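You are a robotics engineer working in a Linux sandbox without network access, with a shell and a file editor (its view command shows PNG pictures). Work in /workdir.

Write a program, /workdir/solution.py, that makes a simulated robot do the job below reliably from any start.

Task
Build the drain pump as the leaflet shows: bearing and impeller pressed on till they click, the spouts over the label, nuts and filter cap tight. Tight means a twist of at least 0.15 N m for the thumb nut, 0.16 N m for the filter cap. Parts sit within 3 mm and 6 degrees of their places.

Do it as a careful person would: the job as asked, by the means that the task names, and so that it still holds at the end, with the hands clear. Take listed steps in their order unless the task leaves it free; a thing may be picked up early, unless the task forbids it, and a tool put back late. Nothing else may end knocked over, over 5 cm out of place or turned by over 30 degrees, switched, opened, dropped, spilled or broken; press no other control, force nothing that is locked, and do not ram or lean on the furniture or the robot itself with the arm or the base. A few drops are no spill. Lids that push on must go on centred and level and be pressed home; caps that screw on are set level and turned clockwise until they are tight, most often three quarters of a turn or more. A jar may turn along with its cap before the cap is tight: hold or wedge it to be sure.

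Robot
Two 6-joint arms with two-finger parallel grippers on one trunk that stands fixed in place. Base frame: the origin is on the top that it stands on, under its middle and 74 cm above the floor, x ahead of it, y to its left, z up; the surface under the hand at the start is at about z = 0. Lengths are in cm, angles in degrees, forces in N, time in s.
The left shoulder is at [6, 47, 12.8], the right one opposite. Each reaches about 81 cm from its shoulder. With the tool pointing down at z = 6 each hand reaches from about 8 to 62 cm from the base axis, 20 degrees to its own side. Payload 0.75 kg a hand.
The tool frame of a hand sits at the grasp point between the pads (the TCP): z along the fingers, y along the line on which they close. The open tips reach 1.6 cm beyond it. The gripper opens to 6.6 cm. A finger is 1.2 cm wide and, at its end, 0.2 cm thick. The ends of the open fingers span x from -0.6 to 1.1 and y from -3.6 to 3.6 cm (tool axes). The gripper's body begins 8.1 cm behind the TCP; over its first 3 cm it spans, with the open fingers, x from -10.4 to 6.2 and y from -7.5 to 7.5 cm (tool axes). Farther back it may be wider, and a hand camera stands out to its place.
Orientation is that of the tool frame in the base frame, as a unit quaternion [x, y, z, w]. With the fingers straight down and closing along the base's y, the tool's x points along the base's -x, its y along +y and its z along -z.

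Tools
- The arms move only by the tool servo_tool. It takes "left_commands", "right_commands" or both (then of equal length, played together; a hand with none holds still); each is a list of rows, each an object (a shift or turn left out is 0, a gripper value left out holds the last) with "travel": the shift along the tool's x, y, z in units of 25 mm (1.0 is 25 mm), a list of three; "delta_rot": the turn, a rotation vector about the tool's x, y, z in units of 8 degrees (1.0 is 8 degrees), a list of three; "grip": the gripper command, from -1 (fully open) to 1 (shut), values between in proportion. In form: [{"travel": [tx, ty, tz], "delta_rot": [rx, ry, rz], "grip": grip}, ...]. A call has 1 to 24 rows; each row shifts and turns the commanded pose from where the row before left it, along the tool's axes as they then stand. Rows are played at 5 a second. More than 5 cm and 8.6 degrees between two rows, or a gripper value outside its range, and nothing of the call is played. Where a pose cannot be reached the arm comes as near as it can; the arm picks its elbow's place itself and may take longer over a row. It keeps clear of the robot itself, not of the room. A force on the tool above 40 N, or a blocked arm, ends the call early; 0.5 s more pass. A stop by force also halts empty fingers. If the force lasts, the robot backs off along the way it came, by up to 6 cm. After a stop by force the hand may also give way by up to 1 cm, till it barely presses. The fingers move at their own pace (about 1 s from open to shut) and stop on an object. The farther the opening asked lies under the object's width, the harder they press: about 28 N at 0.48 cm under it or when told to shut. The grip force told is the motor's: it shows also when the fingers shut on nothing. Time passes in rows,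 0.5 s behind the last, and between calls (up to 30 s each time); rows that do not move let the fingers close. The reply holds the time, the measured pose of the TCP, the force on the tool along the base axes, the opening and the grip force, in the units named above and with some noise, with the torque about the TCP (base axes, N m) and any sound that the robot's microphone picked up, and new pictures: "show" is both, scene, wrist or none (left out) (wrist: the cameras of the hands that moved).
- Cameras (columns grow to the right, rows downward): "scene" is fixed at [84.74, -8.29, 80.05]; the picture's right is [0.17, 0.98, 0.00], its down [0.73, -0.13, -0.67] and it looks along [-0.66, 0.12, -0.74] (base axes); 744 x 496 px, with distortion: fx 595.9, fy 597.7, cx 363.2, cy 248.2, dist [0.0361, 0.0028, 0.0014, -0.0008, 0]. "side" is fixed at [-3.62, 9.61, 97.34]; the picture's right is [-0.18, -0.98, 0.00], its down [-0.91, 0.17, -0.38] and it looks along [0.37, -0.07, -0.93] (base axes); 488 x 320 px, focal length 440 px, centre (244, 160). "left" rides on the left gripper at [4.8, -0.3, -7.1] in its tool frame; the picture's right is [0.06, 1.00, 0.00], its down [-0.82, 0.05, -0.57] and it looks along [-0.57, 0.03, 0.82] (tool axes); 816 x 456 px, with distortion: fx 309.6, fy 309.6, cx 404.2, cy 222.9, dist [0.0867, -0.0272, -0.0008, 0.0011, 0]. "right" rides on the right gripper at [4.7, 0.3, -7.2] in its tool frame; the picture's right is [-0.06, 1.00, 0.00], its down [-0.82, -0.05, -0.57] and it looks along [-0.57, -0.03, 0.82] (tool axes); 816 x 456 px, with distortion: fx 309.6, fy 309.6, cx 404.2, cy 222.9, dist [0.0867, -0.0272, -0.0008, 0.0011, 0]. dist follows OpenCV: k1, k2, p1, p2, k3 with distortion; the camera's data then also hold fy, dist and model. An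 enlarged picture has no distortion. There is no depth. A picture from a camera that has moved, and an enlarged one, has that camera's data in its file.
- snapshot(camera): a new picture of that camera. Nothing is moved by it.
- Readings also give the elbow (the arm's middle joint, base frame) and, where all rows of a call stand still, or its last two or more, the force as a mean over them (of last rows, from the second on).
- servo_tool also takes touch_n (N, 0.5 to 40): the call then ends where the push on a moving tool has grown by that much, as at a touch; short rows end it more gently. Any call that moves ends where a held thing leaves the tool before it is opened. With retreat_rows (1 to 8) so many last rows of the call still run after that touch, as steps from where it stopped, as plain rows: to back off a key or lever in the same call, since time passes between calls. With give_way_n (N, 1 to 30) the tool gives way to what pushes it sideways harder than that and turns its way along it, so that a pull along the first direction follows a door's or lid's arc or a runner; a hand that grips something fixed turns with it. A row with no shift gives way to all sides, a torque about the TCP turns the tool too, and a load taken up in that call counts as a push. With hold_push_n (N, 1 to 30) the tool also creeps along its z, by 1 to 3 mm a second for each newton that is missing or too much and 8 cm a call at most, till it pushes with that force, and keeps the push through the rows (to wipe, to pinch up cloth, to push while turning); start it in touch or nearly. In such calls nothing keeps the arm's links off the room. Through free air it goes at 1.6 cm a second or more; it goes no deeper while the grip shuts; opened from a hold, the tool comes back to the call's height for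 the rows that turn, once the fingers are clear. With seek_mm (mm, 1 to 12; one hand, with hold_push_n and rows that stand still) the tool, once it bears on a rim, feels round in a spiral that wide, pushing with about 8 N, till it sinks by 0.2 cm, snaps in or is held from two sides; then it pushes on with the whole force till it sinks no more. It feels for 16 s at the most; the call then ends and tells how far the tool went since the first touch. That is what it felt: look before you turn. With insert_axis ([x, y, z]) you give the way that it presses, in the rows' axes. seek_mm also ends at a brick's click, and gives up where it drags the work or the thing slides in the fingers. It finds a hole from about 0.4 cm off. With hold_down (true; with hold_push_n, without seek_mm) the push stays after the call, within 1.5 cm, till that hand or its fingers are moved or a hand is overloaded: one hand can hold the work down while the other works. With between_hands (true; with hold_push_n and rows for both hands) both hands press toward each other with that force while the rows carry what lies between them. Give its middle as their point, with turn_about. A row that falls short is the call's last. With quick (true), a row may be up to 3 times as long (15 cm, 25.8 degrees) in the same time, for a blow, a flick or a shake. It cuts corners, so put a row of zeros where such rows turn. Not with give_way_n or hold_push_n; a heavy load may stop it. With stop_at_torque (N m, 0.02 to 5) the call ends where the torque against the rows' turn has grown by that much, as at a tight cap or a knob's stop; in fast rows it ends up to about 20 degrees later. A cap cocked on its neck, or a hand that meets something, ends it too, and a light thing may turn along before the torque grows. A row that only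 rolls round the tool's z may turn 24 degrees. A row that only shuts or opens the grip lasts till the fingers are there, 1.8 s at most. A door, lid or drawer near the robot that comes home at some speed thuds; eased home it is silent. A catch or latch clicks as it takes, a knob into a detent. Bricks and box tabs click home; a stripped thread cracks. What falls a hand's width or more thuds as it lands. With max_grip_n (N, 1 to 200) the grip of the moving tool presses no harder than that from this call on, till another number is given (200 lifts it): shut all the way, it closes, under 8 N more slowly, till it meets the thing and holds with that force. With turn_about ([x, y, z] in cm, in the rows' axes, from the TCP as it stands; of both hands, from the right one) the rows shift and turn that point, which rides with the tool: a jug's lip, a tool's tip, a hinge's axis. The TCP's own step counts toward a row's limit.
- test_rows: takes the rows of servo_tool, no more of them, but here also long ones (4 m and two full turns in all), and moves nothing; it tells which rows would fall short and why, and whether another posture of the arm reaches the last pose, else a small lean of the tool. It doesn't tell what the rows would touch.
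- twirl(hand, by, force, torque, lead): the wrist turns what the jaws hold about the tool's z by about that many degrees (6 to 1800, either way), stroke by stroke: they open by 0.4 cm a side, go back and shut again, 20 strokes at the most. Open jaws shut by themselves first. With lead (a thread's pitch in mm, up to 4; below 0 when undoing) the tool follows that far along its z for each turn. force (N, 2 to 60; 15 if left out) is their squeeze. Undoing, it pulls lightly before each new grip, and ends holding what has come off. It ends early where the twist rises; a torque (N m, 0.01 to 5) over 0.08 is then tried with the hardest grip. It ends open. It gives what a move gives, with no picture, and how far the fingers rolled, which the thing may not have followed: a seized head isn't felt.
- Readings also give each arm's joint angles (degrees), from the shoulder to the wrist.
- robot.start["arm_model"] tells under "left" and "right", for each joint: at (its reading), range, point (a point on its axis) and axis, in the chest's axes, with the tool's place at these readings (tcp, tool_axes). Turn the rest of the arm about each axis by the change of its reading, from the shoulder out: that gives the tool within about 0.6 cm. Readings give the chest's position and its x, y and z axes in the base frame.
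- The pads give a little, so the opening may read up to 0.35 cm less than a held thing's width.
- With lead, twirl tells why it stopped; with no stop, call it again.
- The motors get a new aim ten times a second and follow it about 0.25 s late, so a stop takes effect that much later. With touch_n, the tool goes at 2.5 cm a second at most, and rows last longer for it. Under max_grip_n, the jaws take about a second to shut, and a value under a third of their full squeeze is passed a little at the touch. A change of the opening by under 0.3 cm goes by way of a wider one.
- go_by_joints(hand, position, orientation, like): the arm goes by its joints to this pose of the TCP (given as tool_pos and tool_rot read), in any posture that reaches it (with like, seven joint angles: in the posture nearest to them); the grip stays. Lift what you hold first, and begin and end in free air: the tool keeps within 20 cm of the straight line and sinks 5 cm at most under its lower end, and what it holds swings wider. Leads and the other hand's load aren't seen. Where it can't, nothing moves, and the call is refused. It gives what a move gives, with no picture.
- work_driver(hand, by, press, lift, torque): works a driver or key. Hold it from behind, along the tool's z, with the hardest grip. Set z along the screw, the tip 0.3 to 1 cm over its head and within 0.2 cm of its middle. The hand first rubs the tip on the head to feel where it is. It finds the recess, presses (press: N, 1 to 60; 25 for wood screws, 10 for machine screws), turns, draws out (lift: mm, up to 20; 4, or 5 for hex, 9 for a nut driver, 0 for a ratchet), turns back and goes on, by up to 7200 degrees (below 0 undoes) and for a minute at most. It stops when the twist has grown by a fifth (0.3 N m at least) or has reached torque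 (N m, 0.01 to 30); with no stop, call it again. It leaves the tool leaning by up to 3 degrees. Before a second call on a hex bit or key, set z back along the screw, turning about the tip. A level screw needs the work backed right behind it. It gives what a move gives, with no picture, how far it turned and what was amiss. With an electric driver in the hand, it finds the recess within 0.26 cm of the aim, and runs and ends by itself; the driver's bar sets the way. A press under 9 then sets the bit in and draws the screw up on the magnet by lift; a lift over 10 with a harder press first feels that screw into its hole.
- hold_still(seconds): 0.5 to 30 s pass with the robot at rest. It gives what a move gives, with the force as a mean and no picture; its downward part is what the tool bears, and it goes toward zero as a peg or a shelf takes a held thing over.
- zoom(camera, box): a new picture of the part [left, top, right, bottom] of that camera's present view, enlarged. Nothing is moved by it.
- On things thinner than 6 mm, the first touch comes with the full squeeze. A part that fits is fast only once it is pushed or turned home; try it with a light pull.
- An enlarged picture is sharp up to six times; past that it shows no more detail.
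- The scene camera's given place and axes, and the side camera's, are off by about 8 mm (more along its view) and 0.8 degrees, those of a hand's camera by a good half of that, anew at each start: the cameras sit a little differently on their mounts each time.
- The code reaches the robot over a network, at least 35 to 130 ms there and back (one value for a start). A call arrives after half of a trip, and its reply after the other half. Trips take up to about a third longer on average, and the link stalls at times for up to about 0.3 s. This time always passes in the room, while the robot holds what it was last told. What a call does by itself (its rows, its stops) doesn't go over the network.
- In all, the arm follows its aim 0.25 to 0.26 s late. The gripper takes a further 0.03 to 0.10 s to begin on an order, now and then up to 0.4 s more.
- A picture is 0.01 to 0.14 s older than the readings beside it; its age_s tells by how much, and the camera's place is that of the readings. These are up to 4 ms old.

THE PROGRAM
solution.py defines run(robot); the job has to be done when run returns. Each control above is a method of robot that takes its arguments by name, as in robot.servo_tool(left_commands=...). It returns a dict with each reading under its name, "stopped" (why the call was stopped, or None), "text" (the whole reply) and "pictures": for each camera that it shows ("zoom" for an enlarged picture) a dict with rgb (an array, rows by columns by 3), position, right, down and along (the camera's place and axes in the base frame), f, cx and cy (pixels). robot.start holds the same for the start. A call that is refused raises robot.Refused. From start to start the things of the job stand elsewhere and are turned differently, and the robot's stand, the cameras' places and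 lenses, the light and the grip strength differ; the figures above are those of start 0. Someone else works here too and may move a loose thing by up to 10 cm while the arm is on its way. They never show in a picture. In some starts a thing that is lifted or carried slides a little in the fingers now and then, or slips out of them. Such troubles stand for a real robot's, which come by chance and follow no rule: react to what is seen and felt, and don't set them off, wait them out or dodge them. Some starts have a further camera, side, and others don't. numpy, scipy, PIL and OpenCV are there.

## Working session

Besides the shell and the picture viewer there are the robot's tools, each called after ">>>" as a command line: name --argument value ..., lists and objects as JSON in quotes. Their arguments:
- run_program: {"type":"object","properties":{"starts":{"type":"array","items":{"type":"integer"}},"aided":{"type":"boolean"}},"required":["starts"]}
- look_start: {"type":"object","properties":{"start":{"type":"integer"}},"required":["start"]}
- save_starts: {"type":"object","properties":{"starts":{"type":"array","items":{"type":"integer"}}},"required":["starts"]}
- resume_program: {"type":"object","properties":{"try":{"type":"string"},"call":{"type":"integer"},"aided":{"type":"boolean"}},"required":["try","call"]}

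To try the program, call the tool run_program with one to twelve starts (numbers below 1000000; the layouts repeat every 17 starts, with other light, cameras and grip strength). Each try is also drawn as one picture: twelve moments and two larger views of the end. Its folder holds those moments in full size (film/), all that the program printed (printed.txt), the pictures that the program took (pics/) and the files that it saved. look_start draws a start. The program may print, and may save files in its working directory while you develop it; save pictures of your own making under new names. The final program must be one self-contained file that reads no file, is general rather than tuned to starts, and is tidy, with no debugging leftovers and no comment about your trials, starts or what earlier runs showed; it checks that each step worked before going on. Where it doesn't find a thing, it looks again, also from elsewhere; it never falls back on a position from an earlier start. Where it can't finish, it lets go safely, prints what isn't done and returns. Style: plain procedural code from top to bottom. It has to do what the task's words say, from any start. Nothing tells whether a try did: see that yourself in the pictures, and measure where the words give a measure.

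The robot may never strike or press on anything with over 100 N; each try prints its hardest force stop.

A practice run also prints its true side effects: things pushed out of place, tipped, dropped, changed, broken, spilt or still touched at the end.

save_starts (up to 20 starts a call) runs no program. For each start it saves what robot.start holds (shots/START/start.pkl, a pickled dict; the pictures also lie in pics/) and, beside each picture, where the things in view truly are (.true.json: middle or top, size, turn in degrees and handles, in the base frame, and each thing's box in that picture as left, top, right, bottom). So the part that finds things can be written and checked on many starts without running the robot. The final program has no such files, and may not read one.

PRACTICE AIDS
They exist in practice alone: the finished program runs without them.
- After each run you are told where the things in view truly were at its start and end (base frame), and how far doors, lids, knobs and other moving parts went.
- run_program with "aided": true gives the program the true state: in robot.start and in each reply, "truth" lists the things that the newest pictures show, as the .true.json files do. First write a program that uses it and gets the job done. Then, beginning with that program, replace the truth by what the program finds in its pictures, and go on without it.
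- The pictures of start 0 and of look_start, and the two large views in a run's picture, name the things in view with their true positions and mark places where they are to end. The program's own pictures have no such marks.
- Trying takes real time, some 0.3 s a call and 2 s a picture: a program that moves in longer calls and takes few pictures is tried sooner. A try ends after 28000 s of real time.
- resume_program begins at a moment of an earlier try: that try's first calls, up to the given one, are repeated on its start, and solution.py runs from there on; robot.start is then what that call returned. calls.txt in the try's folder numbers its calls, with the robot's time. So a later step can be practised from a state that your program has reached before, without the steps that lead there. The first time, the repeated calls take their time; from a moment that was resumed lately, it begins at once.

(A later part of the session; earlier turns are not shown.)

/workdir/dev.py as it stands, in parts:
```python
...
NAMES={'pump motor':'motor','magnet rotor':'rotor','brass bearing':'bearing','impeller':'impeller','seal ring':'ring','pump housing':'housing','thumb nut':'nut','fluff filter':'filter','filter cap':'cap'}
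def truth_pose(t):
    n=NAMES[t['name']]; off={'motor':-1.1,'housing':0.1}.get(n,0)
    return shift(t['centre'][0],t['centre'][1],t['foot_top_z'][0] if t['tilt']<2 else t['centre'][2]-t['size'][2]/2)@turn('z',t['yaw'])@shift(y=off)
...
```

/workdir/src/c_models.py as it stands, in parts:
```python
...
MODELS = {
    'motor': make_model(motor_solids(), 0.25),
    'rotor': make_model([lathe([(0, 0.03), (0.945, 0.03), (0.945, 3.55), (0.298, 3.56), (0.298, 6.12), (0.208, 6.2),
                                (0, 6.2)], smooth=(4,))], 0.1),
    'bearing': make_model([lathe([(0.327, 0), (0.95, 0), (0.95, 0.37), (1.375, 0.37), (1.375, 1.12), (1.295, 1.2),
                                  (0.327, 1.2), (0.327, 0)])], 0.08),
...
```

```bash
cd /workdir && cat src/f_see.py src/trace.py exp/e1.py
```

```text
# ---------------------------------------------------------------- measuring parts and calibrating the arms on them

BOARD_TOP = 0.9
BOARD_EDGE = 19.5
ARM_ERRORS = np.r_[1.5, 0.7, 0.7, 3.5, 2.5, 3.0, [0.5] * 3, np.radians([0.45] * 3)]


def eye_of(arm, read_joints):
    """The camera's true pose, and the twist (point, turn, shift) that each of the arm's errors gives it."""
    tool, axes = chain(arm, read_joints + arm['errors'][:6])
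    eye = tool @ nudged(arm['mount'], arm['errors'][6:])
    twists = [(point, np.radians(axis), np.zeros(3)) for point, axis in axes]
    twists += [(eye[:3, 3], np.zeros(3), axis) for axis in tool[:3, :3].T]
    twists += [(eye[:3, 3], axis, np.zeros(3)) for axis in tool[:3, :3].T]
    return tool, eye, np.array(twists)


def error_slopes(twists, place):
    """How a thing seen at this place moves with each of the arm's errors."""
    return np.c_[np.cross(twists[:, 1], place - twists[:, 0]) + twists[:, 2], twists[:, 1]].T


def make_part(kind, pose, doubt):
    part = {'kind': kind, 'model': MODELS[kind], 'fitted': False}
    move_mark(part, pose, doubt)
    return part


def move_mark(part, pose, doubt):
    """Starts a new landmark for a part that has been found, or may have moved, within doubt (cm) of a pose."""
    part['mark'] = {'kind': part['kind'], 'pose': pose, 'doubt': doubt, 'column': None}


def pose_of(part):
    return part['mark']['pose']


def adjust(job):
    """Finds the arms' errors and the landmarks' poses that agree best with all sightings."""
    arms, marks = job['arms'], job['marks']
    size = 24 + 6 * len(marks)
    for round_ in range(5):
        normal, pull = np.zeros((size, size)), np.zeros(size)
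        terms = [(np.arange(12) + 12 * k, np.eye(12), arm['errors'], np.diag(ARM_ERRORS ** -2.0), np.inf)
                 for k, arm in enumerate(arms)]
        for mark in marks:
            pose, columns = mark['pose'], np.arange(6) + mark['column']
            terms.append((columns, np.eye(6), np.zeros(6), np.linalg.inv(spread(30, 30, 60, 60)), np.inf))
            if mark['kind'] != 'ring' and pose[0, 3] > BOARD_EDGE:
                miss = np.r_[pose[2, 3] - BOARD_TOP, np.cross(UP, pose[:3, 2])[:2]]
                terms.append((columns[2:5], np.eye(3), miss, np.diag([300.0, 1e5, 1e5]), 4.0 if round_ else 400.0))
        for arm, joints, mark, seen, information in job['sightings']:
            tool, eye, twists = eye_of(arm, joints)
            slopes, axes = error_slopes(twists, (eye @ seen)[:3, 3]), np.kron(np.eye(2), eye[:3, :3])
            columns = np.arange(12) + 12 * (arm is arms[1])
            if mark is None:
                columns, slopes, miss = columns[6:], slopes[:, 6:], step_between(tool, eye @ seen)
            else:
                columns, slopes = np.r_[columns, np.arange(6) + mark['column']], np.c_[slopes, -np.eye(6)]
                miss = step_between(mark['pose'], eye @ seen)
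            terms.append((columns, slopes, miss, axes @ information @ axes.T, 12.0 if round_ else 1000.0))
        for columns, slopes, miss, information, tolerance in terms:
            weighted = slopes.T @ information / (1 + miss @ information @ miss / tolerance)
            normal[np.ix_(columns, columns)] += weighted @ slopes
            pull[columns] -= weighted @ miss
        step = np.linalg.solve(normal, pull)
        for k, arm in enumerate(arms):
            arm['errors'] = arm['errors'] + step[12 * k:12 * k + 12]
        for mark in marks:
            mark['pose'] = nudged(mark['pose'], step[mark['column']:mark['column'] + 6])
    job['covariance'] = np.linalg.inv(normal)


def note_sighting(arm, view, mark, fit):
    """Adds a fit of a landmark (or, with no mark, of the arm's own fingers) to the sightings."""
    job = arm['job']
    if mark is not None and mark['column'] is None:
        mark['column'], mark['pose'] = 24 + 6 * len(job['marks']), fit['pose']
        job['marks'].append(mark)
    ray = fit['pose'][:3, 3] - view['pose'][:3, 3]
    noise = spread(0.03, 0.03, 0.25, 0.2) if mark is None or mark['kind'] in ('motor', 'housing') else spread(0.04, 0.04, 1, 1)
    noise[:3, :3] += 0.006 ** 2 * np.outer(ray, ray)
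    information = np.linalg.inv(np.linalg.inv(fit['information'] + 1e-3 * np.eye(6)) + noise)
    axes = np.kron(np.eye(2), view['pose'][:3, :3])
    job['sightings'].append((arm, view['joints'], mark, inverse(view['pose']) @ fit['pose'], axes.T @ information @ axes))
    adjust(job)


def doubt_about(arm, mark):
    """Covariance of where the arm's camera will find a landmark."""
    job = arm['job']
    slopes = error_slopes(eye_of(arm, joints_of(arm) - arm['errors'][:6])[2], mark['pose'][:3, 3])
    columns = np.arange(12) + 12 * (arm is job['arms'][1])
    own = spread(0.15, 0.15, 0.7, 0.7)
    if mark['column'] is None:
        level = mark['pose'][0, 3] > BOARD_EDGE + 1.5
        own = spread(mark['doubt'], 0.15 if level else 0.5, 0.7 if level else 8, 3 + 3 * mark['doubt'])
    else:
        columns, slopes = np.r_[columns, np.arange(6) + mark['column']], np.c_[slopes, -np.eye(6)]
    return own + slopes @ job['covariance'][np.ix_(columns, columns)] @ slopes.T


def hand_view(arm, picture):
    """A picture of the hand's camera, with the calibrated pose of the camera and the fingers as a screen."""
    view = make_view(picture)
    view['joints'] = solve_joints(arm, view['pose'] @ inverse(arm['mount']))
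    view['tool'], view['pose'], _ = eye_of(arm, view['joints'])
    view['screens'] = [(finger_screen(reading(arm, 'finger_gap')), view['tool'])]
    return view


def close_up(arm, points, margin):
    """An enlarged picture of the points with a margin (cm) round them."""
    lens = arm['lens'] | {'pose': tool_pose(arm) @ nudged(arm['mount'], arm['errors'][6:])}
    pixels = np.clip(project(lens, points), 0, lens['size'])
    border = margin * lens['f'] / np.linalg.norm(points.mean(axis=0) - lens['pose'][:3, 3])
    low, high = np.maximum(pixels.min(axis=0) - border, 0), np.minimum(pixels.max(axis=0) + border, lens['size'])
    half = lens['size'] * np.clip(((high - low) / lens['size']).max(), 1 / 5, 0.9) / 2
    middle = np.clip((low + high) / 2, half, lens['size'] - half)
    frame = [int(round(value)) for value in (*(middle - half), *(middle + half))]
    return hand_view(arm, call(arm['job'], 'zoom', camera=arm['name'], box=frame)['pictures']['zoom'])


def calibrate_fingers(arm):
    """Finds the camera's place on the hand from where it shows the fingers."""
    found = 0
    for gap in (2.4, 5.5):
        model = finger_outline(set_gap(arm, gap))
        view = close_up(arm, apply(tool_pose(arm), [TIP + (0, 3.6, 0), TIP - (0, 3.6, 0)]), 1.8)
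        view['screens'] = []
        fit = search(model, [view['tool'] @ shift(z=z) for z in (0, -0.6, 0.6)], spread(0.6, 0.6, 0.6, 0.6), view, 1.6)
        trace('fingers', view, [(model, fit['pose'])], fit)
        if fit['score'] > 0.6:
            note_sighting(arm, view, None, fit)
            found += 1
    return found


def screens_near(job, part):
    """The models and poses of the other things that may hide some of a part."""
    screens = [(arm['held']['model'], tool_pose(arm) @ arm['hold']) for arm in job['arms'] if arm['held']]
    return screens + [(other['model'], pose_of(other)) for other in loose_parts(job)
                      if other is not part and np.linalg.norm(pose_of(other)[:2, 3] - pose_of(part)[:2, 3]) < 14]


def loose_parts(job):
    return [part for part in job['parts'] if not part['fitted'] and all(arm['held'] is not part for arm in job['arms'])]


def look(arm, part, view=None):
    """Measures a part from where the hand stands; tells whether it was found near where it was expected."""
    mark, model = part['mark'], part['model']
    covariance = doubt_about(arm, mark)
    slack = float(np.clip(2.5 * np.sqrt(np.linalg.eigvalsh(covariance[:3, :3])[-1]), 0.6, 5))
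    view = view or close_up(arm, apply(mark['pose'], model['points']), 0.7 * slack + 0.3)
    spins = [0]
    if mark['column'] is None and SYMMETRY[part['kind']] and mark['doubt'] > 0.5:
        spins = [0, -5, 5, -10, 10] if SYMMETRY[part['kind']] == 360 else np.arange(0, SYMMETRY[part['kind']], 10)
    guesses = [mark['pose'] @ turn('z', spin) for spin in spins]
    lean = np.degrees(np.sqrt(covariance[3, 3] + covariance[4, 4]))
    if lean > 3:
        guesses += [nudged(guess, np.radians([0, 0, 0, x, y, 0])) for guess in guesses[:3]
                    for x, y in ((5, 0), (-5, 0), (0, 5), (0, -5))]
    fit = search(model, guesses, covariance, view, slack, screens_near(arm['job'], part))
    trace(part['kind'], view, [(model, fit['pose'])], fit, mark['pose'])
    if fit['score'] < 0.42 or fit['count'] < 60:
        return False
    if mark['column'] is not None and np.linalg.norm(fit['pose'][:3, 3] - mark['pose'][:3, 3]) > slack:
        move_mark(part, fit['pose'], 0.3)
    note_sighting(arm, view, part['mark'], fit)
    return True


def look_at_held(arm, view=None, slack=0.5):
    """Measures how the part sits in the fingers; tells whether it was found there."""
    model = arm['held']['model']
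    view = view or close_up(arm, apply(tool_pose(arm) @ arm['hold'], model['points']), 0.6)
    expected = view['tool'] @ arm['hold']
    guesses = [view['tool'] @ shift(*TIP) @ turn('y', angle) @ shift(*-TIP) @ arm['hold'] for angle in (0, -5, 5)]
    fit = search(model, guesses, spread(0.3, 0.3, 4, 4), view, slack)
    trace('held ' + arm['held']['kind'], view, [(model, fit['pose'])], fit, expected)
    if fit['score'] < 0.4 or fit['count'] < 40:
        return False
    arm['hold'] = inverse(view['tool']) @ fit['pose']
    return True


# ---- dev only
import pickle, os, time as _time
np.set_printoptions(precision=2, suppress=True, linewidth=220)
_T = {'n': 0, 'job': None, 'calls': 0, 't0': _time.time()}
_NAMES = {'pump motor': 'motor', 'magnet rotor': 'rotor', 'brass bearing': 'bearing', 'impeller': 'impeller', 'seal ring': 'ring', 'pump housing': 'housing', 'thumb nut': 'nut', 'fluff filter': 'filter', 'filter cap': 'cap'}
_DEG = np.array([1, 1, 1, 57.3, 57.3, 57.3])
def truth_pose(t):
    n = _NAMES[t['name']]
    return shift(t['centre'][0], t['centre'][1], max(t['foot_top_z'][0], 0.5)) @ turn('z', t['yaw']) @ shift(y={'motor': -1.1, 'housing': 0.1}.get(n, 0))
def log(*a):
    print('[%d %.0fs]' % (_T['calls'], _T['job']['readings'].get('time_s', 0) if _T['job'] else 0), *[('%.2f' % x if isinstance(x, float) else x) for x in a], flush=True)
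def trace(name, view, items, fit=None, expected=None):
    _T['n'] += 1
    text = '%03d %s' % (_T['n'], name)
    if fit: text += ' s=%.2f n=%d' % (fit['score'], fit['count'])
    log(' #' + text, *((fit['pose'][:3, 3], 'tilt %.1f' % tilt(fit['pose'])) if fit else ()), *(('d', step_between(expected, fit['pose']) * _DEG) if expected is not None else ()))
    os.makedirs('tr', exist_ok=True)
    pts = []
    for k, (m, p) in enumerate(items):
        pts.append(project(view, apply(p, visible_edges(m, p, view, view['screens'])[0])))
    ok, jpg = cv2.imencode('.jpg', view['image'].astype('uint8'), [cv2.IMWRITE_JPEG_QUALITY, 96, cv2.IMWRITE_JPEG_SAMPLING_FACTOR, cv2.IMWRITE_JPEG_SAMPLING_FACTOR_444])
    with open('trace.pkl', 'ab') as f:
        pickle.dump({'n': _T['n'], 'text': text, 'name': name, 'jpg': jpg, 'pts': pts, 'poses': [p for m, p in items], 'expected': expected, 'fit': fit,
                     'gap': _T.get('gap'), 'view': {k: v for k, v in view.items() if k not in ('image', 'fields', 'screens', 'arm', 'colours')}}, f)
_call0, _hand_view0 = call, hand_view
def hand_view(arm, picture):
    _T['gap'] = reading(arm, 'finger_gap')
    return _hand_view0(arm, picture)
def call(job, tool, **a):
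    _T['job'] = job; _T['calls'] += 1
    r = _call0(job, tool, **a)
    extra = [l for l in r['text'].split('\n') if not l.startswith(('left_', 'right_', 'time_s', 'chest', 'left joints', 'right joints')) and 'times; it has' not in l]
    if extra or r['stopped']: log('   !', tool, r['stopped'], extra)
    return r
def tell(arm, text=''):
    p = tool_pose(arm); h = p @ arm['hold'] if arm['held'] else p @ shift(*TIP) @ DOWN
    log('  ', text, arm['name'], h[:3, 3], 'axis', h[:2, 2] * 57.3, 'gap', reading(arm, 'finger_gap'), 'gf', reading(arm, 'gripper_force'), 'F', reading(arm, 'force'), 'T', reading(arm, 'wrist_torque'), 'q', joints_of(arm).round(1))
def truth(job, *kinds):
    for t in job['readings'].get('truth', []):
        if _NAMES.get(t['name']) in kinds: log('   TRUTH', t['name'], t['centre'], t['yaw'], t['tilt'], t['foot_top_z'])
def checkpoint(job, name):
    robot = job.pop('robot')
    with open('ck_%s_%d.pkl' % (name, _T['calls']), 'wb') as f: pickle.dump((job, _T['calls'], _T['n']), f)
    job['robot'] = robot
    log('CHECKPOINT', name, 'real %.0f cpu %.0f' % (_time.time() - _T['t0'], _time.process_time()))
def start_job(robot):
    job = {'robot': robot, 'readings': {k: v for k, v in robot.start.items() if k != 'pictures'}, 'marks': [], 'sightings': [], 'parts': []}
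    job['arms'] = [make_arm(job, name) for name in ('left', 'right')]
    adjust(job); _T['job'] = job
    return job
def over(place, yaw, z): return shift(place[0], place[1], z) @ turn('z', yaw) @ DOWN
def run(robot):
    job = start_job(robot); L, R = job['arms']
    for t in robot.start['truth']:
        if t['name'] in _NAMES: job['parts'].append(make_part(_NAMES[t['name']], truth_pose(t), 1.0))
    P = {p['kind']: p for p in job['parts']}; motor = P['motor']
    for arm in (R, L):
        move(arm, shift(36, -32 * arm['sense'], 17) @ turn('y', 20) @ DOWN, rest=1); calibrate_fingers(arm); set_gap(arm, 6.6)
    for arm in (R, L):
        m = pose_of(motor)[:3, 3]; az = heading(m - arm['shoulder'])
        for dy, z in ((0, 18), (-80, 15), (80, 15)):
            move(arm, over(pose_of(motor)[:3, 3], az + dy, z), rest=1); look(arm, motor); log(arm['errors'] * np.r_[[1] * 6, _DEG], pose_of(motor)[:3, 3])
        if arm is R: move(arm, shift(m[0], m[1] - 20, 15) @ turn('z', 90) @ turn('y', -35) @ DOWN)
    truth(job, 'motor')
    def watch(name):
        v = close_up(R, apply(pose_of(motor), [(0, 0, 3), (0, 0, 10)]), 1); trace(name, v, [])
        truth(job, 'motor', name)
    arm = L
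    for kind, tipz, opening, entry, seat in (('rotor', 5.2, 2.5, 4.59, 0.3), ('bearing', 0.45, 4.2, 6.6, 4.22), ('impeller', 0.6, 3.2, 6.6, 5.4)):
        part = P[kind]; p = pose_of(part)[:3, 3]; az = heading(p - arm['shoulder'])
        move(arm, over(p, az, 18), over(p, az, 9 + tipz), gap=opening, rest=1); look(arm, part)
        if kind == 'impeller': az += wrapped(heading(pose_of(part)[:3, 0]) + 45 - az, 90)
        def grasp(): return over(pose_of(part)[:3, 3], az, pose_of(part)[2, 3] + tipz) @ shift(*-TIP)
        move(arm, shift(z=2.5) @ grasp(), rest=1); look(arm, part); truth(job, kind)
        move(arm, shift(z=0.6) @ grasp(), pace=1, rest=1); tell(arm, 'pre'); tgt = apply(grasp(), TIP); log(tgt)
        log('trim', trim(arm, TIP, tgt, 0.07)); 
        for i in range(3):
            drive(arm, [lowered(arm, joints_of(arm), TIP, tgt[2])], rest=1); tell(arm, 'down')
            if abs(apply(tool_pose(arm), TIP)[2] - tgt[2]) < .12: break
        set_gap(arm, 0); tell(arm, 'shut')
        arm['held'], arm['hold'] = part, inverse(tool_pose(arm)) @ pose_of(part)
        move(arm, shift(z=4) @ tool_pose(arm), rest=1); look_at_held(arm); log('hold', step_between(DOWN, arm['hold']) * _DEG); tell(arm, 'lifted'); truth(job, kind)
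        m = pose_of(motor); maz = heading(m[:3, 3] - arm['shoulder']); maz += wrapped(heading(m[:3, 1]) - maz, 120)
        def at(z):
            t = over(pose_of(motor)[:3, 3], maz, 0); h = t @ arm['hold']; h = swung(h, h[:3, 2], UP); h[:3, 3] = apply(pose_of(motor), (0, 0, z))
            return h @ inverse(arm['hold'])
        t = tool_pose(arm); t[2, 3] = at(10.8)[2, 3]
        move(arm, t, at(10.8), at(entry + 2), rest=1); look(arm, motor); look_at_held(arm)
        move(arm, at(entry + .7), pace=1, rest=1); tell(arm, 'hover'); settle(arm, at(entry + .7)); tell(arm, 'hover')
        tgt = apply(pose_of(motor), (0, 0, entry)); log(tgt, 'trim', trim(arm, arm['hold'][:3, 3], tgt)); tell(arm, 'trimmed'); watch(kind)
        drive(arm, [lowered(arm, joints_of(arm), arm['hold'][:3, 3], tgt[2] - d) for d in (-.2, .1, .4, .6)], rest=1); tell(arm, 'entered'); watch(kind)
        move(arm, at(seat - .5), pace=.5, rest=1); tell(arm, 'seated'); watch(kind)
        for i in range(1 if kind == 'rotor' else 6):
            q = joints_of(arm); play(arm, [q, lowered(arm, q, TIP, apply(tool_pose(arm), TIP)[2] - .7)], rest=2); tell(arm, 'press')
        watch(kind); look_at_held(arm)
        q = joints_of(arm); play(arm, [q, lowered(arm, q, TIP, apply(tool_pose(arm), TIP)[2] + .7 * (i + 1) + .5)], rest=2); tell(arm, 'relax')
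        set_gap(arm, reading(arm, 'finger_gap') + .7); arm['held'] = None; part['fitted'] = True
        t = tool_pose(arm); t[2, 3] = 14; move(arm, t, pace=1.5); set_gap(arm, 6.6); watch(kind)
        move_mark(motor, pose_of(motor), .3); look(arm, motor); checkpoint(job, kind)
```

```bash
cd /workdir && grep -v 'stops so far' runs/006_start0/printed.txt | cut -c1-260; ls runs/006_start0; cat tv.py
```

```text
[3 5s]  #001 fingers s=0.95 n=152 [ 35.44 -32.23  16.59] tilt 160.0
[5 7s]  #002 fingers s=0.96 n=132 [ 35.94 -32.09  16.79] tilt 159.8
[9 12s]  #003 fingers s=0.95 n=152 [35.41 31.75 17.48] tilt 159.8
[11 14s]  #004 fingers s=0.88 n=129 [36.1  31.94 16.8 ] tilt 159.6
[13 18s]    ! servo_tool None ['right hand out of reach, approached as far as the arm can: row 12 (row 12: the arm is stretched; short by 0.3 cm and 1.0 degrees)']
[14 18s]  #005 motor s=0.73 n=881 [28.95  5.57  0.68] tilt 1.8 d [ 0.66 -0.17 -0.22 -0.95 -1.51 -0.14]
[14 18s] [-0.   -0.09 -0.05  1.88 -0.04 -0.05 -0.42  0.21 -0.41  0.05  0.36  0.41] [27.94  6.09  0.9 ]
[16 22s]  #006 motor s=0.71 n=701 [27.88  5.86  0.86] tilt 0.2 d [-0.06 -0.23 -0.04 -0.22  0.05 -0.01]
[16 22s] [ 0.01 -0.09  0.08  1.58 -0.33 -2.4  -0.43  0.2  -0.45 -0.01  0.59  0.39] [27.94  5.97  0.9 ]
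[18 28s]  #007 motor s=0.78 n=711 [27.98  6.14  0.85] tilt 0.3 d [ 0.04  0.16 -0.05  0.14 -0.29 -0.03]
[18 28s] [ 0.03 -0.13  0.19  1.61 -0.31 -0.88 -0.42  0.19 -0.46 -0.19  0.56  0.35] [27.93  6.01  0.9 ]
[21 35s]  #008 motor s=0.71 n=818 [28.56  5.45  0.88] tilt 1.1 d [ 0.63 -0.57 -0.02 -0.11 -1.1  -2.04]
[21 35s] [-0.69 -0.06  0.03  0.91  0.66  0.8  -0.9   0.13  0.32 -0.03  0.28 -0.47] [28.35  5.83  0.9 ]
[23 39s]  #009 motor s=0.67 n=746 [28.25  5.88  0.88] tilt 0.3 d [-0.1   0.05 -0.03 -0.26  0.11  0.04]
[23 39s] [-0.63  0.03 -0.08  0.9   0.73  0.82 -0.9   0.14  0.3  -0.04  0.42 -0.47] [28.27  5.87  0.9 ]
[25 44s]  #010 motor s=0.70 n=657 [28.31  5.87  0.87] tilt 0.5 d [ 0.04  0.01 -0.04  0.15  0.52  0.02]
[25 44s] [-0.58  0.01 -0.03  0.75  0.57  0.82 -0.89  0.15  0.3  -0.02  0.42 -0.46] [28.36  5.83  0.9 ]
[25 44s]    TRUTH pump motor [27.2, 5.6, 5.6] 97.00 0 [0.9, 10.2]
[27 48s]  #011 rotor s=0.83 n=117 [27.58 18.2   0.97] tilt 0.1 d [-0.02  0.1   0.07 -0.04 -0.11 -0.03]
[29 50s]  #012 rotor s=0.79 n=178 [27.55 18.25  0.94] tilt 0.1 d [-0.    0.04  0.03 -0.03 -0.12 -0.08]
[29 50s]    TRUTH magnet rotor [27.6, 18.1, 4.0] -60.00 0 [0.9, 7.1]
[30 52s]    pre left [27.5  18.19  6.67] axis [ 0.21 -0.13] gap 2.55 gf 0.00 F [1.1, -0.7, 3.9] T [0.14, 0.01, 0.1] q [ 53.2   7.1 109.9   0.1  63.3   0. ]
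[30 52s] [27.54 18.25  6.11]
[31 52s] trim 0.06
[32 54s]    down left [27.52 18.2   6.18] axis [ 0.56 -0.44] gap 2.55 gf 0.00 F [-4.6, 4.5, 0.4] T [0.01, -0.06, 0.1] q [ 53.1   7.8 109.9   0.2  63.   -0.3]
[33 55s]    shut left [27.6  18.24  6.17] axis [ 0.41 -0.49] gap 0.49 gf 28.20 F [-2.4, 3.3, 0.4] T [-0.06, 0.05, -0.05] q [ 53.1   7.8 109.9   0.   62.9  -0.3]
[35 56s]  #013 held rotor s=0.84 n=147 [27.42 18.33  4.83] tilt 0.2 d [ 0.08 -0.01  0.04 -0.13 -0.2   0.  ]
[35 56s] hold [ 0.23  0.02  6.82 -0.17 -0.86  6.12]
[35 56s]    lifted left [27.48 18.31  4.8 ] axis [ 0.18 -0.15] gap 0.49 gf 28.10 F [-0.5, 0.2, -6.0] T [-0.1, -0.06, -0.04] q [ 53.1   5.  105.7   0.2  70.4  -0.2]
[35 56s]    TRUTH magnet rotor [27.5, 18.2, 7.9] -60.00 0 [4.8, 11.0]
[37 60s]  #014 motor s=0.70 n=617 [28.34  5.85  0.87] tilt 0.2 d [ 0.   -0.01 -0.03  0.15  0.07 -0.04]
[38 60s]  #015 held rotor s=0.73 n=149 [28.37  5.85  7.58] tilt 0.3 d [-0.    0.02  0.01  0.12  0.01  0.  ]
[39 62s]    hover left [28.41  5.87  6.29] axis [-0.28 -0.26] gap 0.49 gf 27.60 F [-0.7, -0.3, 2.1] T [0.06, 0.08, -0.09] q [61.4 24.4 74.3 -0.1 82.   9.6]
[39 62s]    hover left [28.41  5.87  6.29] axis [-0.28 -0.26] gap 0.49 gf 27.60 F [-0.7, -0.3, 2.1] T [0.06, 0.08, -0.09] q [61.4 24.4 74.3 -0.1 82.   9.6]
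[46 69s] [28.36  5.85  5.49] trim 0.10
[46 69s]    trimmed left [28.33  5.83  6.12] axis [ 0.03 -0.16] gap 0.49 gf 27.90 F [-5.0, 8.4, -2.3] T [0.01, -0.02, 0.04] q [61.4 24.5 74.5  0.3 81.8  9.8]
[47 69s]  #016 rotor
[47 69s]    TRUTH pump motor [27.2, 5.6, 5.6] 97.00 0 [0.9, 10.2]
[47 69s]    TRUTH magnet rotor [28.3, 5.7, 9.2] -58.00 0 [6.1, 12.3]
[48 71s]    entered left [28.34  5.81  5.11] axis [ 0.5  -1.03] gap 0.49 gf 27.90 F [-3.7, 8.3, -1.4] T [-0.11, -0.07, 0.07] q [61.4 25.9 74.3  0.3 81.7  9.7]
[49 71s]  #017 rotor
[49 71s]    TRUTH pump motor [27.2, 5.6, 5.6] 97.00 0 [0.9, 10.2]
[49 71s]    TRUTH magnet rotor [28.3, 5.6, 8.2] -58.00 1 [5.0, 11.3]
[50 74s]    seated left [28.49  5.64  1.53] axis [-0.35  0.66] gap 0.46 gf 28.20 F [1.5, -3.4, 14.4] T [0.27, 0.08, 0.13] q [61.3 26.3 80.6  0.3 73.1  8.6]
[51 74s]  #018 rotor
[51 74s]    TRUTH pump motor [27.2, 5.6, 5.6] 97.00 0 [0.9, 10.2]
[51 74s]    TRUTH magnet rotor [28.4, 5.7, 4.6] -59.00 2 [1.5, 7.7]
[52 75s]    press left [28.45  5.77  1.14] axis [-0.09  0.15] gap 0.49 gf 27.50 F [-3.6, 4.9, 13.3] T [0.01, -0.07, -0.04] q [61.2 26.8 80.6  0.3 73.2  8.6]
[53 75s]  #019 rotor
[53 75s]    TRUTH pump motor [27.2, 5.6, 5.6] 97.00 0 [0.9, 10.2]
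[53 75s]    TRUTH magnet rotor [28.3, 5.7, 4.6] -59.00 1 [1.5, 7.7]
[54 75s]  #020 held rotor s=0.35 n=135 [28.39  5.59  1.58] tilt 2.5 d [-0.02 -0.19  0.42 -2.15 -0.1   0.  ]
[55 77s]    relax left [28.47  5.75  1.15] axis [-0.15  0.3 ] gap 0.49 gf 27.60 F [1.9, -4.7, 5.4] T [0.06, 0.04, 0.12] q [61.2 26.7 80.8  0.3 72.9  8.5]
[59 82s]  #021 rotor
[59 82s]    TRUTH pump motor [27.2, 5.6, 5.6] 97.00 0 [0.9, 10.2]
[59 82s]    TRUTH magnet rotor [28.3, 5.7, 4.6] -59.00 0 [1.5, 7.7]
[60 82s]  #022 motor s=0.69 n=774 [28.37  5.84  0.87] tilt 0.1 d [ 0.01 -0.01 -0.02  0.11  0.01 -0.05]
[60 82s] CHECKPOINT rotor real 143 cpu 4
[62 86s]  #023 bearing s=0.82 n=287 [34.56 26.2   1.13] tilt 0.4 d [-0.14  0.2   0.23 -0.35  0.14 -0.04]
[64 88s]  #024 bearing s=0.86 n=303 [34.5  26.24  1.04] tilt 0.2 d [-0.01  0.03  0.09 -0.12  0.18 -0.27]
[64 88s]    TRUTH brass bearing [34.7, 26.0, 1.5] 25.00 0 [0.9, 2.1]
[65 89s]    pre left [34.43 26.18  2.02] axis [0.49 0.03] gap 4.14 gf 0.10 F [1.2, -0.3, 2.8] T [0.1, 0.1, 0.06] q [ 36.   10.6 115.3   0.4  54.5  -0.4]
[65 89s] [34.51 26.23  1.43]
[67 91s] trim 0.09
[68 92s]    down left [34.56 26.19  1.62] axis [ 0.63 -0.26] gap 4.14 gf 0.10 F [-4.9, 4.0, 0.5] T [-0.07, 0.03, -0.05] q [ 36.   11.4 115.1   0.2  54.2  -0.6]
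[69 93s]    down left [34.52 26.2   1.45] axis [ 0.99 -0.26] gap 4.14 gf 0.00 F [-6.8, 2.7, 0.3] T [-0.04, -0.09, -0.01] q [ 35.9  11.7 115.    0.5  54.2  -0.7]
[70 94s]    shut left [34.54 26.2   1.41] axis [ 1.1 -0.3] gap 2.66 gf 27.80 F [-5.8, 3.6, 1.5] T [-0.02, -0.05, 0.09] q [ 35.8  11.9 114.9   0.5  54.3  -0.8]
[72 96s]  #025 held bearing s=0.81 n=293 [34.48 26.31  4.93] tilt 0.2 d [ 0.04 -0.03 -0.   -0.16  0.12  0.  ]
[72 96s] hold [  0.28   0.01   2.03   0.42  -1.06 -63.9 ]
[72 96s]    lifted left [34.5  26.31  4.93] axis [0.12 0.11] gap 2.66 gf 27.90 F [-0.1, 0.1, -5.0] T [-0.05, -0.11, 0.0] q [ 35.8   7.6 112.1   0.4  61.5  -0.7]
[72 96s]    TRUTH brass bearing [34.7, 26.1, 5.5] 25.00 0 [4.9, 6.1]
[74 100s]  #026 motor s=0.70 n=554 [28.32  5.86  0.82] tilt 0.1 d [-0.   -0.   -0.07  0.08  0.05  0.05]
[75 100s]  #027 held bearing s=0.75 n=293 [28.46  5.88  9.42] tilt 1.2 d [ 0.01  0.01  0.    0.21 -0.33  0.03]
[76 102s]    hover left [28.19  5.77  8.04] axis [-0.21  0.  ] gap 2.66 gf 27.80 F [3.7, -10.0, 0.8] T [0.11, 0.01, 0.08] q [61.4 25.6 78.3  0.6 76.9  9. ]
[76 102s]    hover left [28.19  5.77  8.04] axis [-0.21  0.  ] gap 2.66 gf 27.80 F [3.7, -10.0, 0.8] T [0.11, 0.01, 0.08] q [61.4 25.6 78.3  0.6 76.9  9. ]
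[82 108s] [28.31  5.86  7.48] trim 0.07
[82 108s]    trimmed left [28.36  5.88  8.01] axis [-0.    0.42] gap 2.66 gf 28.40 F [5.3, -8.9, 0.3] T [0.16, 0.0, 0.07] q [61.  25.4 78.7  1.  76.5  8.5]
[83 108s]  #028 bearing
[83 108s]    TRUTH pump motor [27.2, 5.6, 5.6] 97.00 0 [0.9, 10.2]
[83 108s]    TRUTH brass bearing [28.4, 5.7, 8.5] 10.00 1 [7.9, 9.2]
[84 110s]    entered left [28.23  6.03  7.01] axis [ 0.51 -0.87] gap 2.66 gf 27.70 F [-0.1, 0.8, 2.8] T [0.11, 0.12, 0.06] q [61.1 26.6 78.8  0.8 76.6  8.7]
[85 110s]  #029 bearing
[85 110s]    TRUTH pump motor [27.2, 5.6, 5.6] 97.00 0 [0.9, 10.2]
[85 110s]    TRUTH brass bearing [28.2, 5.8, 7.5] 10.00 1 [6.9, 8.2]
[86 112s]    ! servo_tool None ['heard: snap']
[86 112s]    seated left [28.33  5.9   5.22] axis [ 0.14 -0.31] gap 2.66 gf 28.00 F [0.6, 0.1, 12.2] T [0.25, 0.18, -0.1] q [61.1 27.5 80.9  0.7 73.   8.7]
[87 112s]  #030 bearing
[87 112s]    TRUTH pump motor [27.2, 5.6, 5.6] 97.00 0 [0.9, 10.2]
[87 112s]    TRUTH brass bearing [28.3, 5.7, 5.8] 10.00 0 [5.1, 6.4]
[88 113s]    press left [28.38  5.84  5.06] axis [-0.12 -0.06] gap 2.62 gf 27.40 F [-2.3, 5.2, 14.3] T [0.11, 0.09, -0.11] q [61.1 27.4 81.3  0.6 72.3  8.8]
[89 114s]    press left [28.38  5.83  5.05] axis [-0.01 -0.11] gap 2.62 gf 28.30 F [-4.7, 11.4, 19.4] T [0.0, -0.08, -0.04] q [61.1 27.5 81.1  0.7 72.4  8.7]
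[90 116s]    press left [28.39  5.83  5.04] axis [-0.12 -0.31] gap 2.62 gf 28.00 F [-6.9, 14.3, 25.7] T [0.03, -0.05, -0.05] q [61.2 27.6 81.   0.5 72.6  8.9]
[91 117s]    press left [28.39  5.82  5.04] axis [-0.12 -0.31] gap 2.62 gf 27.90 F [-6.9, 14.1, 33.0] T [0.13, 0.12, -0.13] q [61.2 27.7 80.9  0.5 72.6  8.9]
[92 118s]    press left [28.4   5.8   5.06] axis [-0.06 -0.47] gap 2.62 gf 27.90 F [1.5, -3.2, 2.3] T [0.1, 0.04, -0.01] q [61.2 27.8 80.7  0.5 72.9  8.9]
[93 119s]    press left [28.4   5.8   5.06] axis [-0.06 -0.47] gap 2.62 gf 27.80 F [-2.1, 4.2, 5.3] T [0.01, 0.01, 0.03] q [61.2 27.8 80.7  0.5 72.9  8.8]
[94 119s]  #031 bearing
[94 119s]    TRUTH pump motor [27.3, 5.5, 5.6] 97.00 0 [0.9, 10.2]
[94 119s]    TRUTH brass bearing [28.4, 5.7, 5.8] 12.00 0 [5.2, 6.4]
[95 119s]  #032 held bearing s=0.72 n=293 [28.29  5.86  5.24] tilt 0.0 d [-0.04  0.05  0.19 -0.45  0.04  0.04]
[96 121s]    relax left [28.51  5.52  8.52] axis [-1.88  3.46] gap 2.62 gf 28.40 F [3.0, -8.1, -0.9] T [0.09, 0.06, 0.02] q [61.2 23.8 80.8  0.5 72.9  8.9]
[100 125s]  #033 bearing
[100 125s]    TRUTH pump motor [27.3, 5.5, 5.6] 97.00 0 [0.9, 10.2]
[100 125s]    TRUTH brass bearing [29.3, 2.9, 6.8] 37.00 142 [5.2, 8.3]
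[101 125s]  #034 motor s=0.60 n=662 [28.34  5.75  0.85] tilt 0.1 d [ 0.03 -0.11 -0.03  0.04 -0.08  0.15]
[101 125s] CHECKPOINT bearing real 261 cpu 6
[103 129s]  #035 impeller s=0.79 n=350 [40.88 19.69  0.83] tilt 0.3 d [-0.12  0.19 -0.07  0.1   0.25  0.35]
[105 131s]  #036 impeller s=0.71 n=406 [40.89 19.72  0.85] tilt 0.3 d [ 0.03  0.02 -0.04  0.21  0.18 -0.  ]
[105 131s]    TRUTH impeller [41.0, 19.5, 1.7] 29.00 0 [0.9, 2.5]
[106 132s]    pre left [40.86 19.77  2.04] axis [-0.17 -0.  ] gap 3.19 gf 0.00 F [0.1, 0.0, 2.9] T [-0.01, 0.06, -0.05] q [37.9 24.7 93.1 -0.1 62.1 22.6]
[106 132s] [40.87 19.71  1.48]
[107 134s] trim 0.05
[108 134s]    down left [40.9  19.76  1.57] axis [ 0.24 -0.41] gap 3.19 gf 0.00 F [-5.3, 6.1, -0.2] T [-0.11, -0.06, -0.1] q [37.9 25.5 92.7 -0.2 62.3 22.7]
[109 136s]    shut left [40.91 19.75  1.61] axis [ 0.24 -0.41] gap 1.48 gf 27.70 F [-5.8, 5.6, 2.1] T [-0.05, -0.04, -0.08] q [37.9 25.5 92.6 -0.2 62.3 22.7]
[111 137s]  #037 held impeller s=0.69 n=314 [40.79 19.78  4.54] tilt 0.9 d [ 0.07  0.04 -0.04 -0.13  0.56  0.13]
[111 137s] hold [  0.26  -0.01   2.37   0.5    0.4  -44.72]
[111 137s]    lifted left [40.81 19.76  4.52] axis [ 0.91 -0.01] gap 1.48 gf 28.00 F [-0.2, -0.2, -4.5] T [-0.06, -0.12, 0.08] q [37.9 22.5 89.7 -0.1 68.5 22.8]
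[111 137s]    TRUTH impeller [40.9, 19.6, 5.4] 29.00 1 [4.6, 6.2]
[113 141s]  #038 motor s=0.67 n=550 [28.32  5.79  0.87] tilt 0.1 d [ 0.01  0.03 -0.03  0.07  0.01  0.02]
[114 141s]  #039 held impeller s=0.69 n=313 [28.38  5.91  9.78] tilt 0.6 d [-0.01  0.01  0.01  0.3   0.11  0.29]
[115 143s]    hover left [28.27  5.79  8.19] axis [-0.1  -0.13] gap 1.48 gf 27.20 F [0.7, -0.8, 2.7] T [0.14, 0.02, 0.08] q [61.9 24.5 79.2 -0.7 76.  10.1]
[115 143s]    hover left [28.27  5.79  8.19] axis [-0.1  -0.13] gap 1.48 gf 27.20 F [0.7, -0.8, 2.7] T [0.14, 0.02, 0.08] q [61.9 24.5 79.2 -0.7 76.  10.1]
[118 146s] [28.32  5.77  7.49] trim 0.05
[118 146s]    trimmed left [28.3   5.73  8.04] axis [-0.05 -0.02] gap 1.48 gf 28.50 F [-6.0, 8.7, -1.4] T [-0.15, 0.0, 0.12] q [61.8 24.6 79.2 -0.6 75.7  9.9]
[119 146s]  #040 impeller
[119 146s]    TRUTH pump motor [27.3, 5.5, 5.6] 97.00 0 [0.9, 10.2]
[119 146s]    TRUTH impeller [28.3, 5.6, 8.9] -8.00 0 [8.1, 9.7]
[120 148s]    entered left [28.45  5.7   7.47] axis [ 0.21 -0.28] gap 1.48 gf 27.80 F [-2.4, 4.5, 3.5] T [0.1, 0.1, -0.05] q [61.7 25.4 79.2 -0.5 75.4  9.7]
[121 148s]  #041 impeller
[121 148s]    TRUTH pump motor [27.3, 5.5, 5.6] 97.00 0 [0.9, 10.2]
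[121 148s]    TRUTH impeller [28.4, 5.6, 8.3] -8.00 1 [7.5, 9.2]
[122 150s]    seated left [28.39  5.72  6.3 ] axis [-0.26 -0.19] gap 1.48 gf 27.90 F [1.2, -2.3, 14.2] T [0.33, 0.27, -0.1] q [61.9 25.7 81.  -0.9 73.  10.3]
[123 150s]  #042 impeller
[123 150s]    TRUTH pump motor [27.3, 5.5, 5.6] 97.00 0 [0.9, 10.2]
[123 150s]    TRUTH impeller [28.4, 5.6, 7.2] -8.00 0 [6.4, 8.0]
[124 151s]    press left [28.4   5.67  6.28] axis [-0.37  0.12] gap 1.48 gf 28.40 F [-1.0, 3.0, 17.8] T [0.09, 0.09, -0.07] q [61.9 25.6 81.2 -0.9 72.6 10.3]
[125 152s]    press left [28.43  5.64  6.29] axis [-0.47 -0.09] gap 1.48 gf 27.90 F [-4.1, 6.1, 21.2] T [0.19, 0.08, 0.0] q [61.9 25.7 80.9 -1.1 72.8 10.5]
[126 154s]    press left [28.44  5.64  6.29] axis [-0.47 -0.09] gap 1.44 gf 27.80 F [-6.1, 12.9, 27.6] T [0.07, -0.05, 0.01] q [61.9 25.7 80.9 -1.1 72.8 10.4]
[127 155s]    press left [28.45  5.62  6.29] axis [-0.31 -0.29] gap 1.44 gf 28.40 F [-7.3, 15.6, 32.1] T [0.07, 0.03, -0.03] q [61.9 26.  80.5 -1.  73.2 10.4]
[128 156s]    press left [28.45  5.62  6.33] axis [-0.36 -0.39] gap 1.44 gf 28.20 F [-0.3, 1.3, 2.8] T [-0.07, 0.05, -0.02] q [62.  26.  80.4 -1.1 73.4 10.5]
[129 157s]    press left [28.45  5.61  6.33] axis [-0.36 -0.39] gap 1.44 gf 27.70 F [-3.0, 4.4, 6.9] T [0.04, 0.08, 0.04] q [62.  26.  80.4 -1.1 73.4 10.5]
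[130 157s]  #043 impeller
[130 157s]    TRUTH pump motor [27.3, 5.4, 5.6] 97.00 0 [0.9, 10.2]
[130 157s]    TRUTH impeller [28.4, 5.5, 7.2] -8.00 1 [6.4, 8.1]
[131 157s]  #044 held impeller s=0.66 n=314 [28.39  5.66  6.35] tilt 1.2 d [-0.02  0.04  0.02  0.92  0.61  0.02]
[132 159s]    relax left [28.49  5.51  9.38] axis [-1.36  1.9 ] gap 1.44 gf 28.10 F [3.7, -6.8, -2.5] T [0.12, 0.08, 0.0] q [61.9 22.1 80.8 -1.  73.3 10.4]
[136 163s]  #045 impeller
[136 163s]    TRUTH pump motor [27.5, 5.1, 5.6] 98.00 0 [0.9, 10.2]
[136 163s]    TRUTH impeller [28.6, 5.3, 7.2] -4.00 0 [6.4, 8.0]
[137 163s]  #046 motor s=0.62 n=637 [28.49  5.44  0.87] tilt 0.1 d [ 0.17 -0.33 -0.02  0.02 -0.03  0.38]
[137 163s] CHECKPOINT impeller real 368 cpu 7
calls.txt
ck_bearing_101.pkl
ck_impeller_137.pkl
ck_rotor_60.pkl
film
film.png
pics
printed.txt
solution.py
tr
trace.pkl
# tv.py rundir n1 n2 ... : sheet of traced views -> pics/m.png   (env C cols, S scale, RAW=1 no overlay)
import sys,pickle,os,cv2,numpy as np
from PIL import Image,ImageDraw
def traces(d):
    out={}
    with open(d+'/trace.pkl','rb') as f:
        while True:
            try: t=pickle.load(f)
            except Exception: return out
            out[t['n']]=t
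if __name__=='__main__':
    ims=[]
    for a in sys.argv[1:]:
        if not a.isdigit(): T=traces(a if '/' in a else 'runs/'+a); continue
        t=T[int(a)]; im=np.ascontiguousarray((255*(cv2.imdecode(t['jpg'],1)/255.)**float(os.environ.get('G',.6))).astype('uint8'))
        for k,P in enumerate(t['pts'] if not os.environ.get('RAW') else []):
            for x,y in P: cv2.circle(im,(int(round(x*8)),int(round(y*8))),8,[(255,0,255),(0,255,255),(255,255,0),(255,80,0)][k%4],-1,cv2.LINE_AA,3)
        im=Image.fromarray(im)
        if 'tool' in t['view']: im=im.rotate(180)
        sc=float(os.environ.get('S',.6)); im=im.resize((int(im.width*sc),int(im.height*sc)),Image.LANCZOS)
        ImageDraw.Draw(im).text((3,3),t['text'],fill=(255,255,0),font_size=13); ims.append(im)
    cols=min(len(ims),int(os.environ.get('C',3))); w=max(i.width for i in ims);h=max(i.height for i in ims)
    M=Image.new('RGB',(w*cols,h*((len(ims)+cols-1)//cols)))
    for k,i in enumerate(ims): M.paste(i,(w*(k%cols),h*(k//cols)))
    M.save('pics/m.png')
```

```bash
cd /workdir && grep 'stops so far' runs/006_start0/printed.txt | cut -c1-700 | awk '!s[substr($0,12)]++' | head -20
```

```text
[92 118s]    ! servo_tool stopped in row 3 (left hand): the force on the tool passed its limit at 40 N (the readings are from after the stop); the commanded pose is now the measured one ['heard: pop', 'stops so far: 1, the hardest at 40 N', 'stopped in row 3 (left hand): the force on the tool passed its limit at 40 N (the readings are from after the stop); the commanded pose is now the measured one']
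[93 119s]    ! servo_tool None ['stops so far: 1, the hardest at 40 N']
[102 129s]    ! servo_tool None ['stops so far: 1, the hardest at 40 N']
[122 150s]    ! servo_tool None ['heard: snap', 'stops so far: 1, the hardest at 40 N']
[128 156s]    ! servo_tool stopped in row 3 (left hand): the force on the tool passed its limit at 40 N (the readings are from after the stop); the commanded pose is now the measured one ['stops so far: 2, the hardest at 40 N', 'stopped in row 3 (left hand): the force on the tool passed its limit at 40 N (the readings are from after the stop); the commanded pose is now the measured one']
[129 157s]    ! servo_tool None ['stops so far: 2, the hardest at 40 N']
```

```bash
cd /workdir && cat dev.py && cat > t8.py <<'EOF'
import json,glob,numpy as np
from dev import *
for s in range(17):
    T={}
    for f in sorted(glob.glob(f'shots/{s}/pics/*.true.json')):
        d=json.load(open(f))
        for t in (d if isinstance(d,list) else d.get('things',d.get('truth'))):
            T[(t['name'],tuple(t['centre']))]=t
    row=[]
    for t in T.values():
        if t['name'] in NAMES:
            p=truth_pose(t)[:3,3]; dl=np.hypot(p[0]-6,p[1]-47); dr=np.hypot(p[0]-6,p[1]+47)
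            row.append((NAMES[t['name']],'%s(%.0f,%.0f|%.0f,%.0f%s)'%(NAMES[t['name']][:3],p[0],p[1],dl,dr,' t%d'%t['tilt'] if t['tilt']>2 else '')))
    print(s,' '.join(r[1] for r in sorted(row,key=lambda r:list(MODELS).index(r[0]))))
EOF
python3 t8.py; python3 tv.py 006_start0 16 19 28 30 33 40 42 43 45
```

```text
import pickle,sys,time,glob,os,json
from PIL import Image, ImageDraw
for _f in ['src/a_head.py','src/b_geom.py','src/c_models.py','src/d_fit.py','pmodels.py']: exec(open(_f).read())
np.set_printoptions(precision=2,suppress=True,linewidth=200)
NAMES={'pump motor':'motor','magnet rotor':'rotor','brass bearing':'bearing','impeller':'impeller','seal ring':'ring','pump housing':'housing','thumb nut':'nut','fluff filter':'filter','filter cap':'cap'}
def truth_pose(t):
    n=NAMES[t['name']]; off={'motor':-1.1,'housing':0.1}.get(n,0)
    return shift(t['centre'][0],t['centre'][1],t['foot_top_z'][0] if t['tilt']<2 else t['centre'][2]-t['size'][2]/2)@turn('z',t['yaw'])@shift(y=off)
def overlay(view,items,text='',gamma=0.65,screens=()):
    im=np.ascontiguousarray((255*(np.clip(view['image'],0,255)/255)**gamma).astype('uint8'))
    for k,(m,p) in enumerate(items):
        pts,tg=visible_edges(m,p,view,[*view['screens'],*screens,*[it for j,it in enumerate(items) if j!=k and it[0] is not m]])
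        for x,y in project(view,apply(p,pts)): cv2.circle(im,(int(round(x*8)),int(round(y*8))),7,[(255,0,255),(0,255,255),(255,255,0),(255,80,0)][k%4],-1,cv2.LINE_AA,3)
    im=Image.fromarray(im)
    ImageDraw.Draw(im).text((3,3),text,fill=(255,255,0),font_size=16)
    return im
def sheet(ims,out,cols=2,sc=1):
    ims=[i.resize((int(i.width*sc),int(i.height*sc)),Image.LANCZOS) for i in ims]
    w=max(i.width for i in ims);h=max(i.height for i in ims)
    M=Image.new('RGB',(w*cols,h*((len(ims)+cols-1)//cols)))
    for k,i in enumerate(ims): M.paste(i,(w*(k%cols),h*(k//cols)))
    M.save(out)
0 mot(28,6|47,57) rot(28,18|36,69) bea(35,26|36,78) imp(41,20|45,75) rin(34,19|40,72) hou(41,-14|70,48) nut(22,-32|81,22) nut(38,-3|59,54) nut(17,-24|72,25) fil(17,34|17,82) cap(24,-8|58,43)
1 mot(39,7|52,64) rot(16,-2|50,46) bea(24,11|40,61) imp(25,40|20,89) rin(32,22|37,74) hou(42,-29|84,40) nut(15,-17|65,31) nut(18,4|45,52) nut(38,-9|64,50) fil(40,20|44,75) cap(24,-32|81,24)
2 mot(17,-0|49,48) rot(40,17|46,73) bea(16,18|30,66) imp(36,9|48,63) rin(33,16|41,69) hou(37,-23|76,39) nut(19,14|36,62) nut(41,-3|61,56) nut(35,-35|87,31) fil(44,25|43,81) cap(17,-26|74,23)
3 mot(37,-5|61,52) rot(23,-10|60,41) bea(43,15|49,72) imp(40,27|40,82) rin(33,14|43,66) hou(35,-25|78,37) nut(34,7|49,61) nut(15,-33|81,17) nut(32,-37|88,28) fil(23,0|49,50) cap(39,-37|90,34)
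4 mot(39,14|46,70) rot(30,46|24,96) bea(37,33|34,86) imp(17,20|30,67) rin(33,26|34,78) hou(39,-8|64,51) nut(21,12|38,61) nut(27,-25|75,31) nut(20,1|48,50) fil(21,45|15,93) cap(36,-31|83,34)
5 mot(39,3|55,59) rot(27,6|46,57) bea(15,4|43,52 t49) imp(26,28|28,77) rin(34,20|39,73) hou(18,-10|58,39) nut(17,10|39,58) nut(15,-25|73,24) nut(31,-18|70,38) fil(28,13|41,64) cap(43,-14|71,49)
6 mot(38,2|56,58) rot(25,25|29,74) bea(36,21|39,74) imp(15,19|30,66 t23) rin(35,14|44,67) hou(19,-6|54,43) nut(22,12|39,61) nut(29,-41|91,23) nut(45,-15|73,51) fil(12,11|36,58 t90) cap(37,-16|70,44)
7 mot(24,-2|52,48) rot(25,-22|72,31) bea(26,23|31,73) imp(18,24|26,72) rin(34,15|43,68) hou(37,-24|78,39) nut(27,-43|92,21) nut(41,4|55,61) nut(36,-15|69,44) fil(29,31|28,81) cap(18,-36|84,16)
8 mot(22,-10|59,41) rot(30,3|50,56) bea(26,24|30,74) imp(44,2|59,62) rin(32,11|44,64) hou(32,-37|88,27) nut(44,-34|90,40) nut(20,-23|71,28) nut(15,-33|80,17 t19) fil(35,27|35,79) cap(40,-14|70,48)
9 mot(14,-24|71,25 t5) rot(35,-14|68,43) bea(34,36|31,88) imp(47,0|62,62) rin(34,16|42,69) hou(38,-23|77,40) nut(28,10|43,61) nut(19,2|46,51) nut(26,-14|65,38) fil(39,6|53,63) cap(37,-34|86,34)
10 mot(18,-23|71,27) rot(44,-4|64,57) bea(34,25|36,77) imp(24,13|38,63) rin(32,14|42,66) hou(38,-19|73,43) nut(16,-2|51,46) nut(24,-11|61,40) nut(37,-30|83,35) fil(38,34|35,87) cap(27,-40|89,22)
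11 mot(30,4|49,57) rot(16,25|24,73) bea(17,-0|49,48) imp(36,39|31,91) rin(34,20|39,72) hou(35,-38|90,31) nut(34,-7|61,49) nut(42,-27|83,41) nut(40,-9|65,51) fil(43,20|46,76) cap(16,-26|73,23)
12 mot(35,-6|61,50) rot(44,13|52,71) bea(46,2|60,63) imp(24,26|28,75) rin(34,12|45,66) hou(18,-12|60,37) nut(18,-31|79,20) nut(41,-17|73,46) nut(26,-2|52,50) fil(20,14|35,63) cap(31,-20|72,37)
13 mot(37,2|55,58) rot(32,-10|63,45) bea(17,23|27,71) imp(16,11|37,59) rin(34,15|43,68) hou(41,-25|80,41) nut(25,-1|52,50) nut(23,-9|59,41) nut(16,-19|67,30) fil(12,5|43,52 t90) cap(25,-36|85,22)
14 mot(17,1|48,49) rot(24,24|29,74) bea(44,6|56,66) imp(45,30|43,86) rin(35,17|41,70) hou(15,-22|69,27 t12) nut(46,11|53,71) nut(38,-12|67,47) nut(37,-34|87,33) fil(15,16|32,63 t19) cap(31,1|52,54)
15 mot(31,-3|56,50) rot(30,11|43,63) bea(17,5|44,53) imp(20,-6|55,43) rin(34,17|41,70) hou(39,-22|76,41) nut(19,12|37,61) nut(18,-14|62,35) nut(17,-28|75,22) fil(24,23|30,72) cap(36,-36|89,32)
16 mot(16,2|46,50 t11) rot(43,1|59,61) bea(29,-7|58,46) imp(44,13|51,71) rin(35,18|42,71) hou(43,-29|85,41) nut(30,-36|86,26) nut(38,-10|65,49) nut(27,-12|62,41) fil(36,2|54,58) cap(18,-30|78,21)
```

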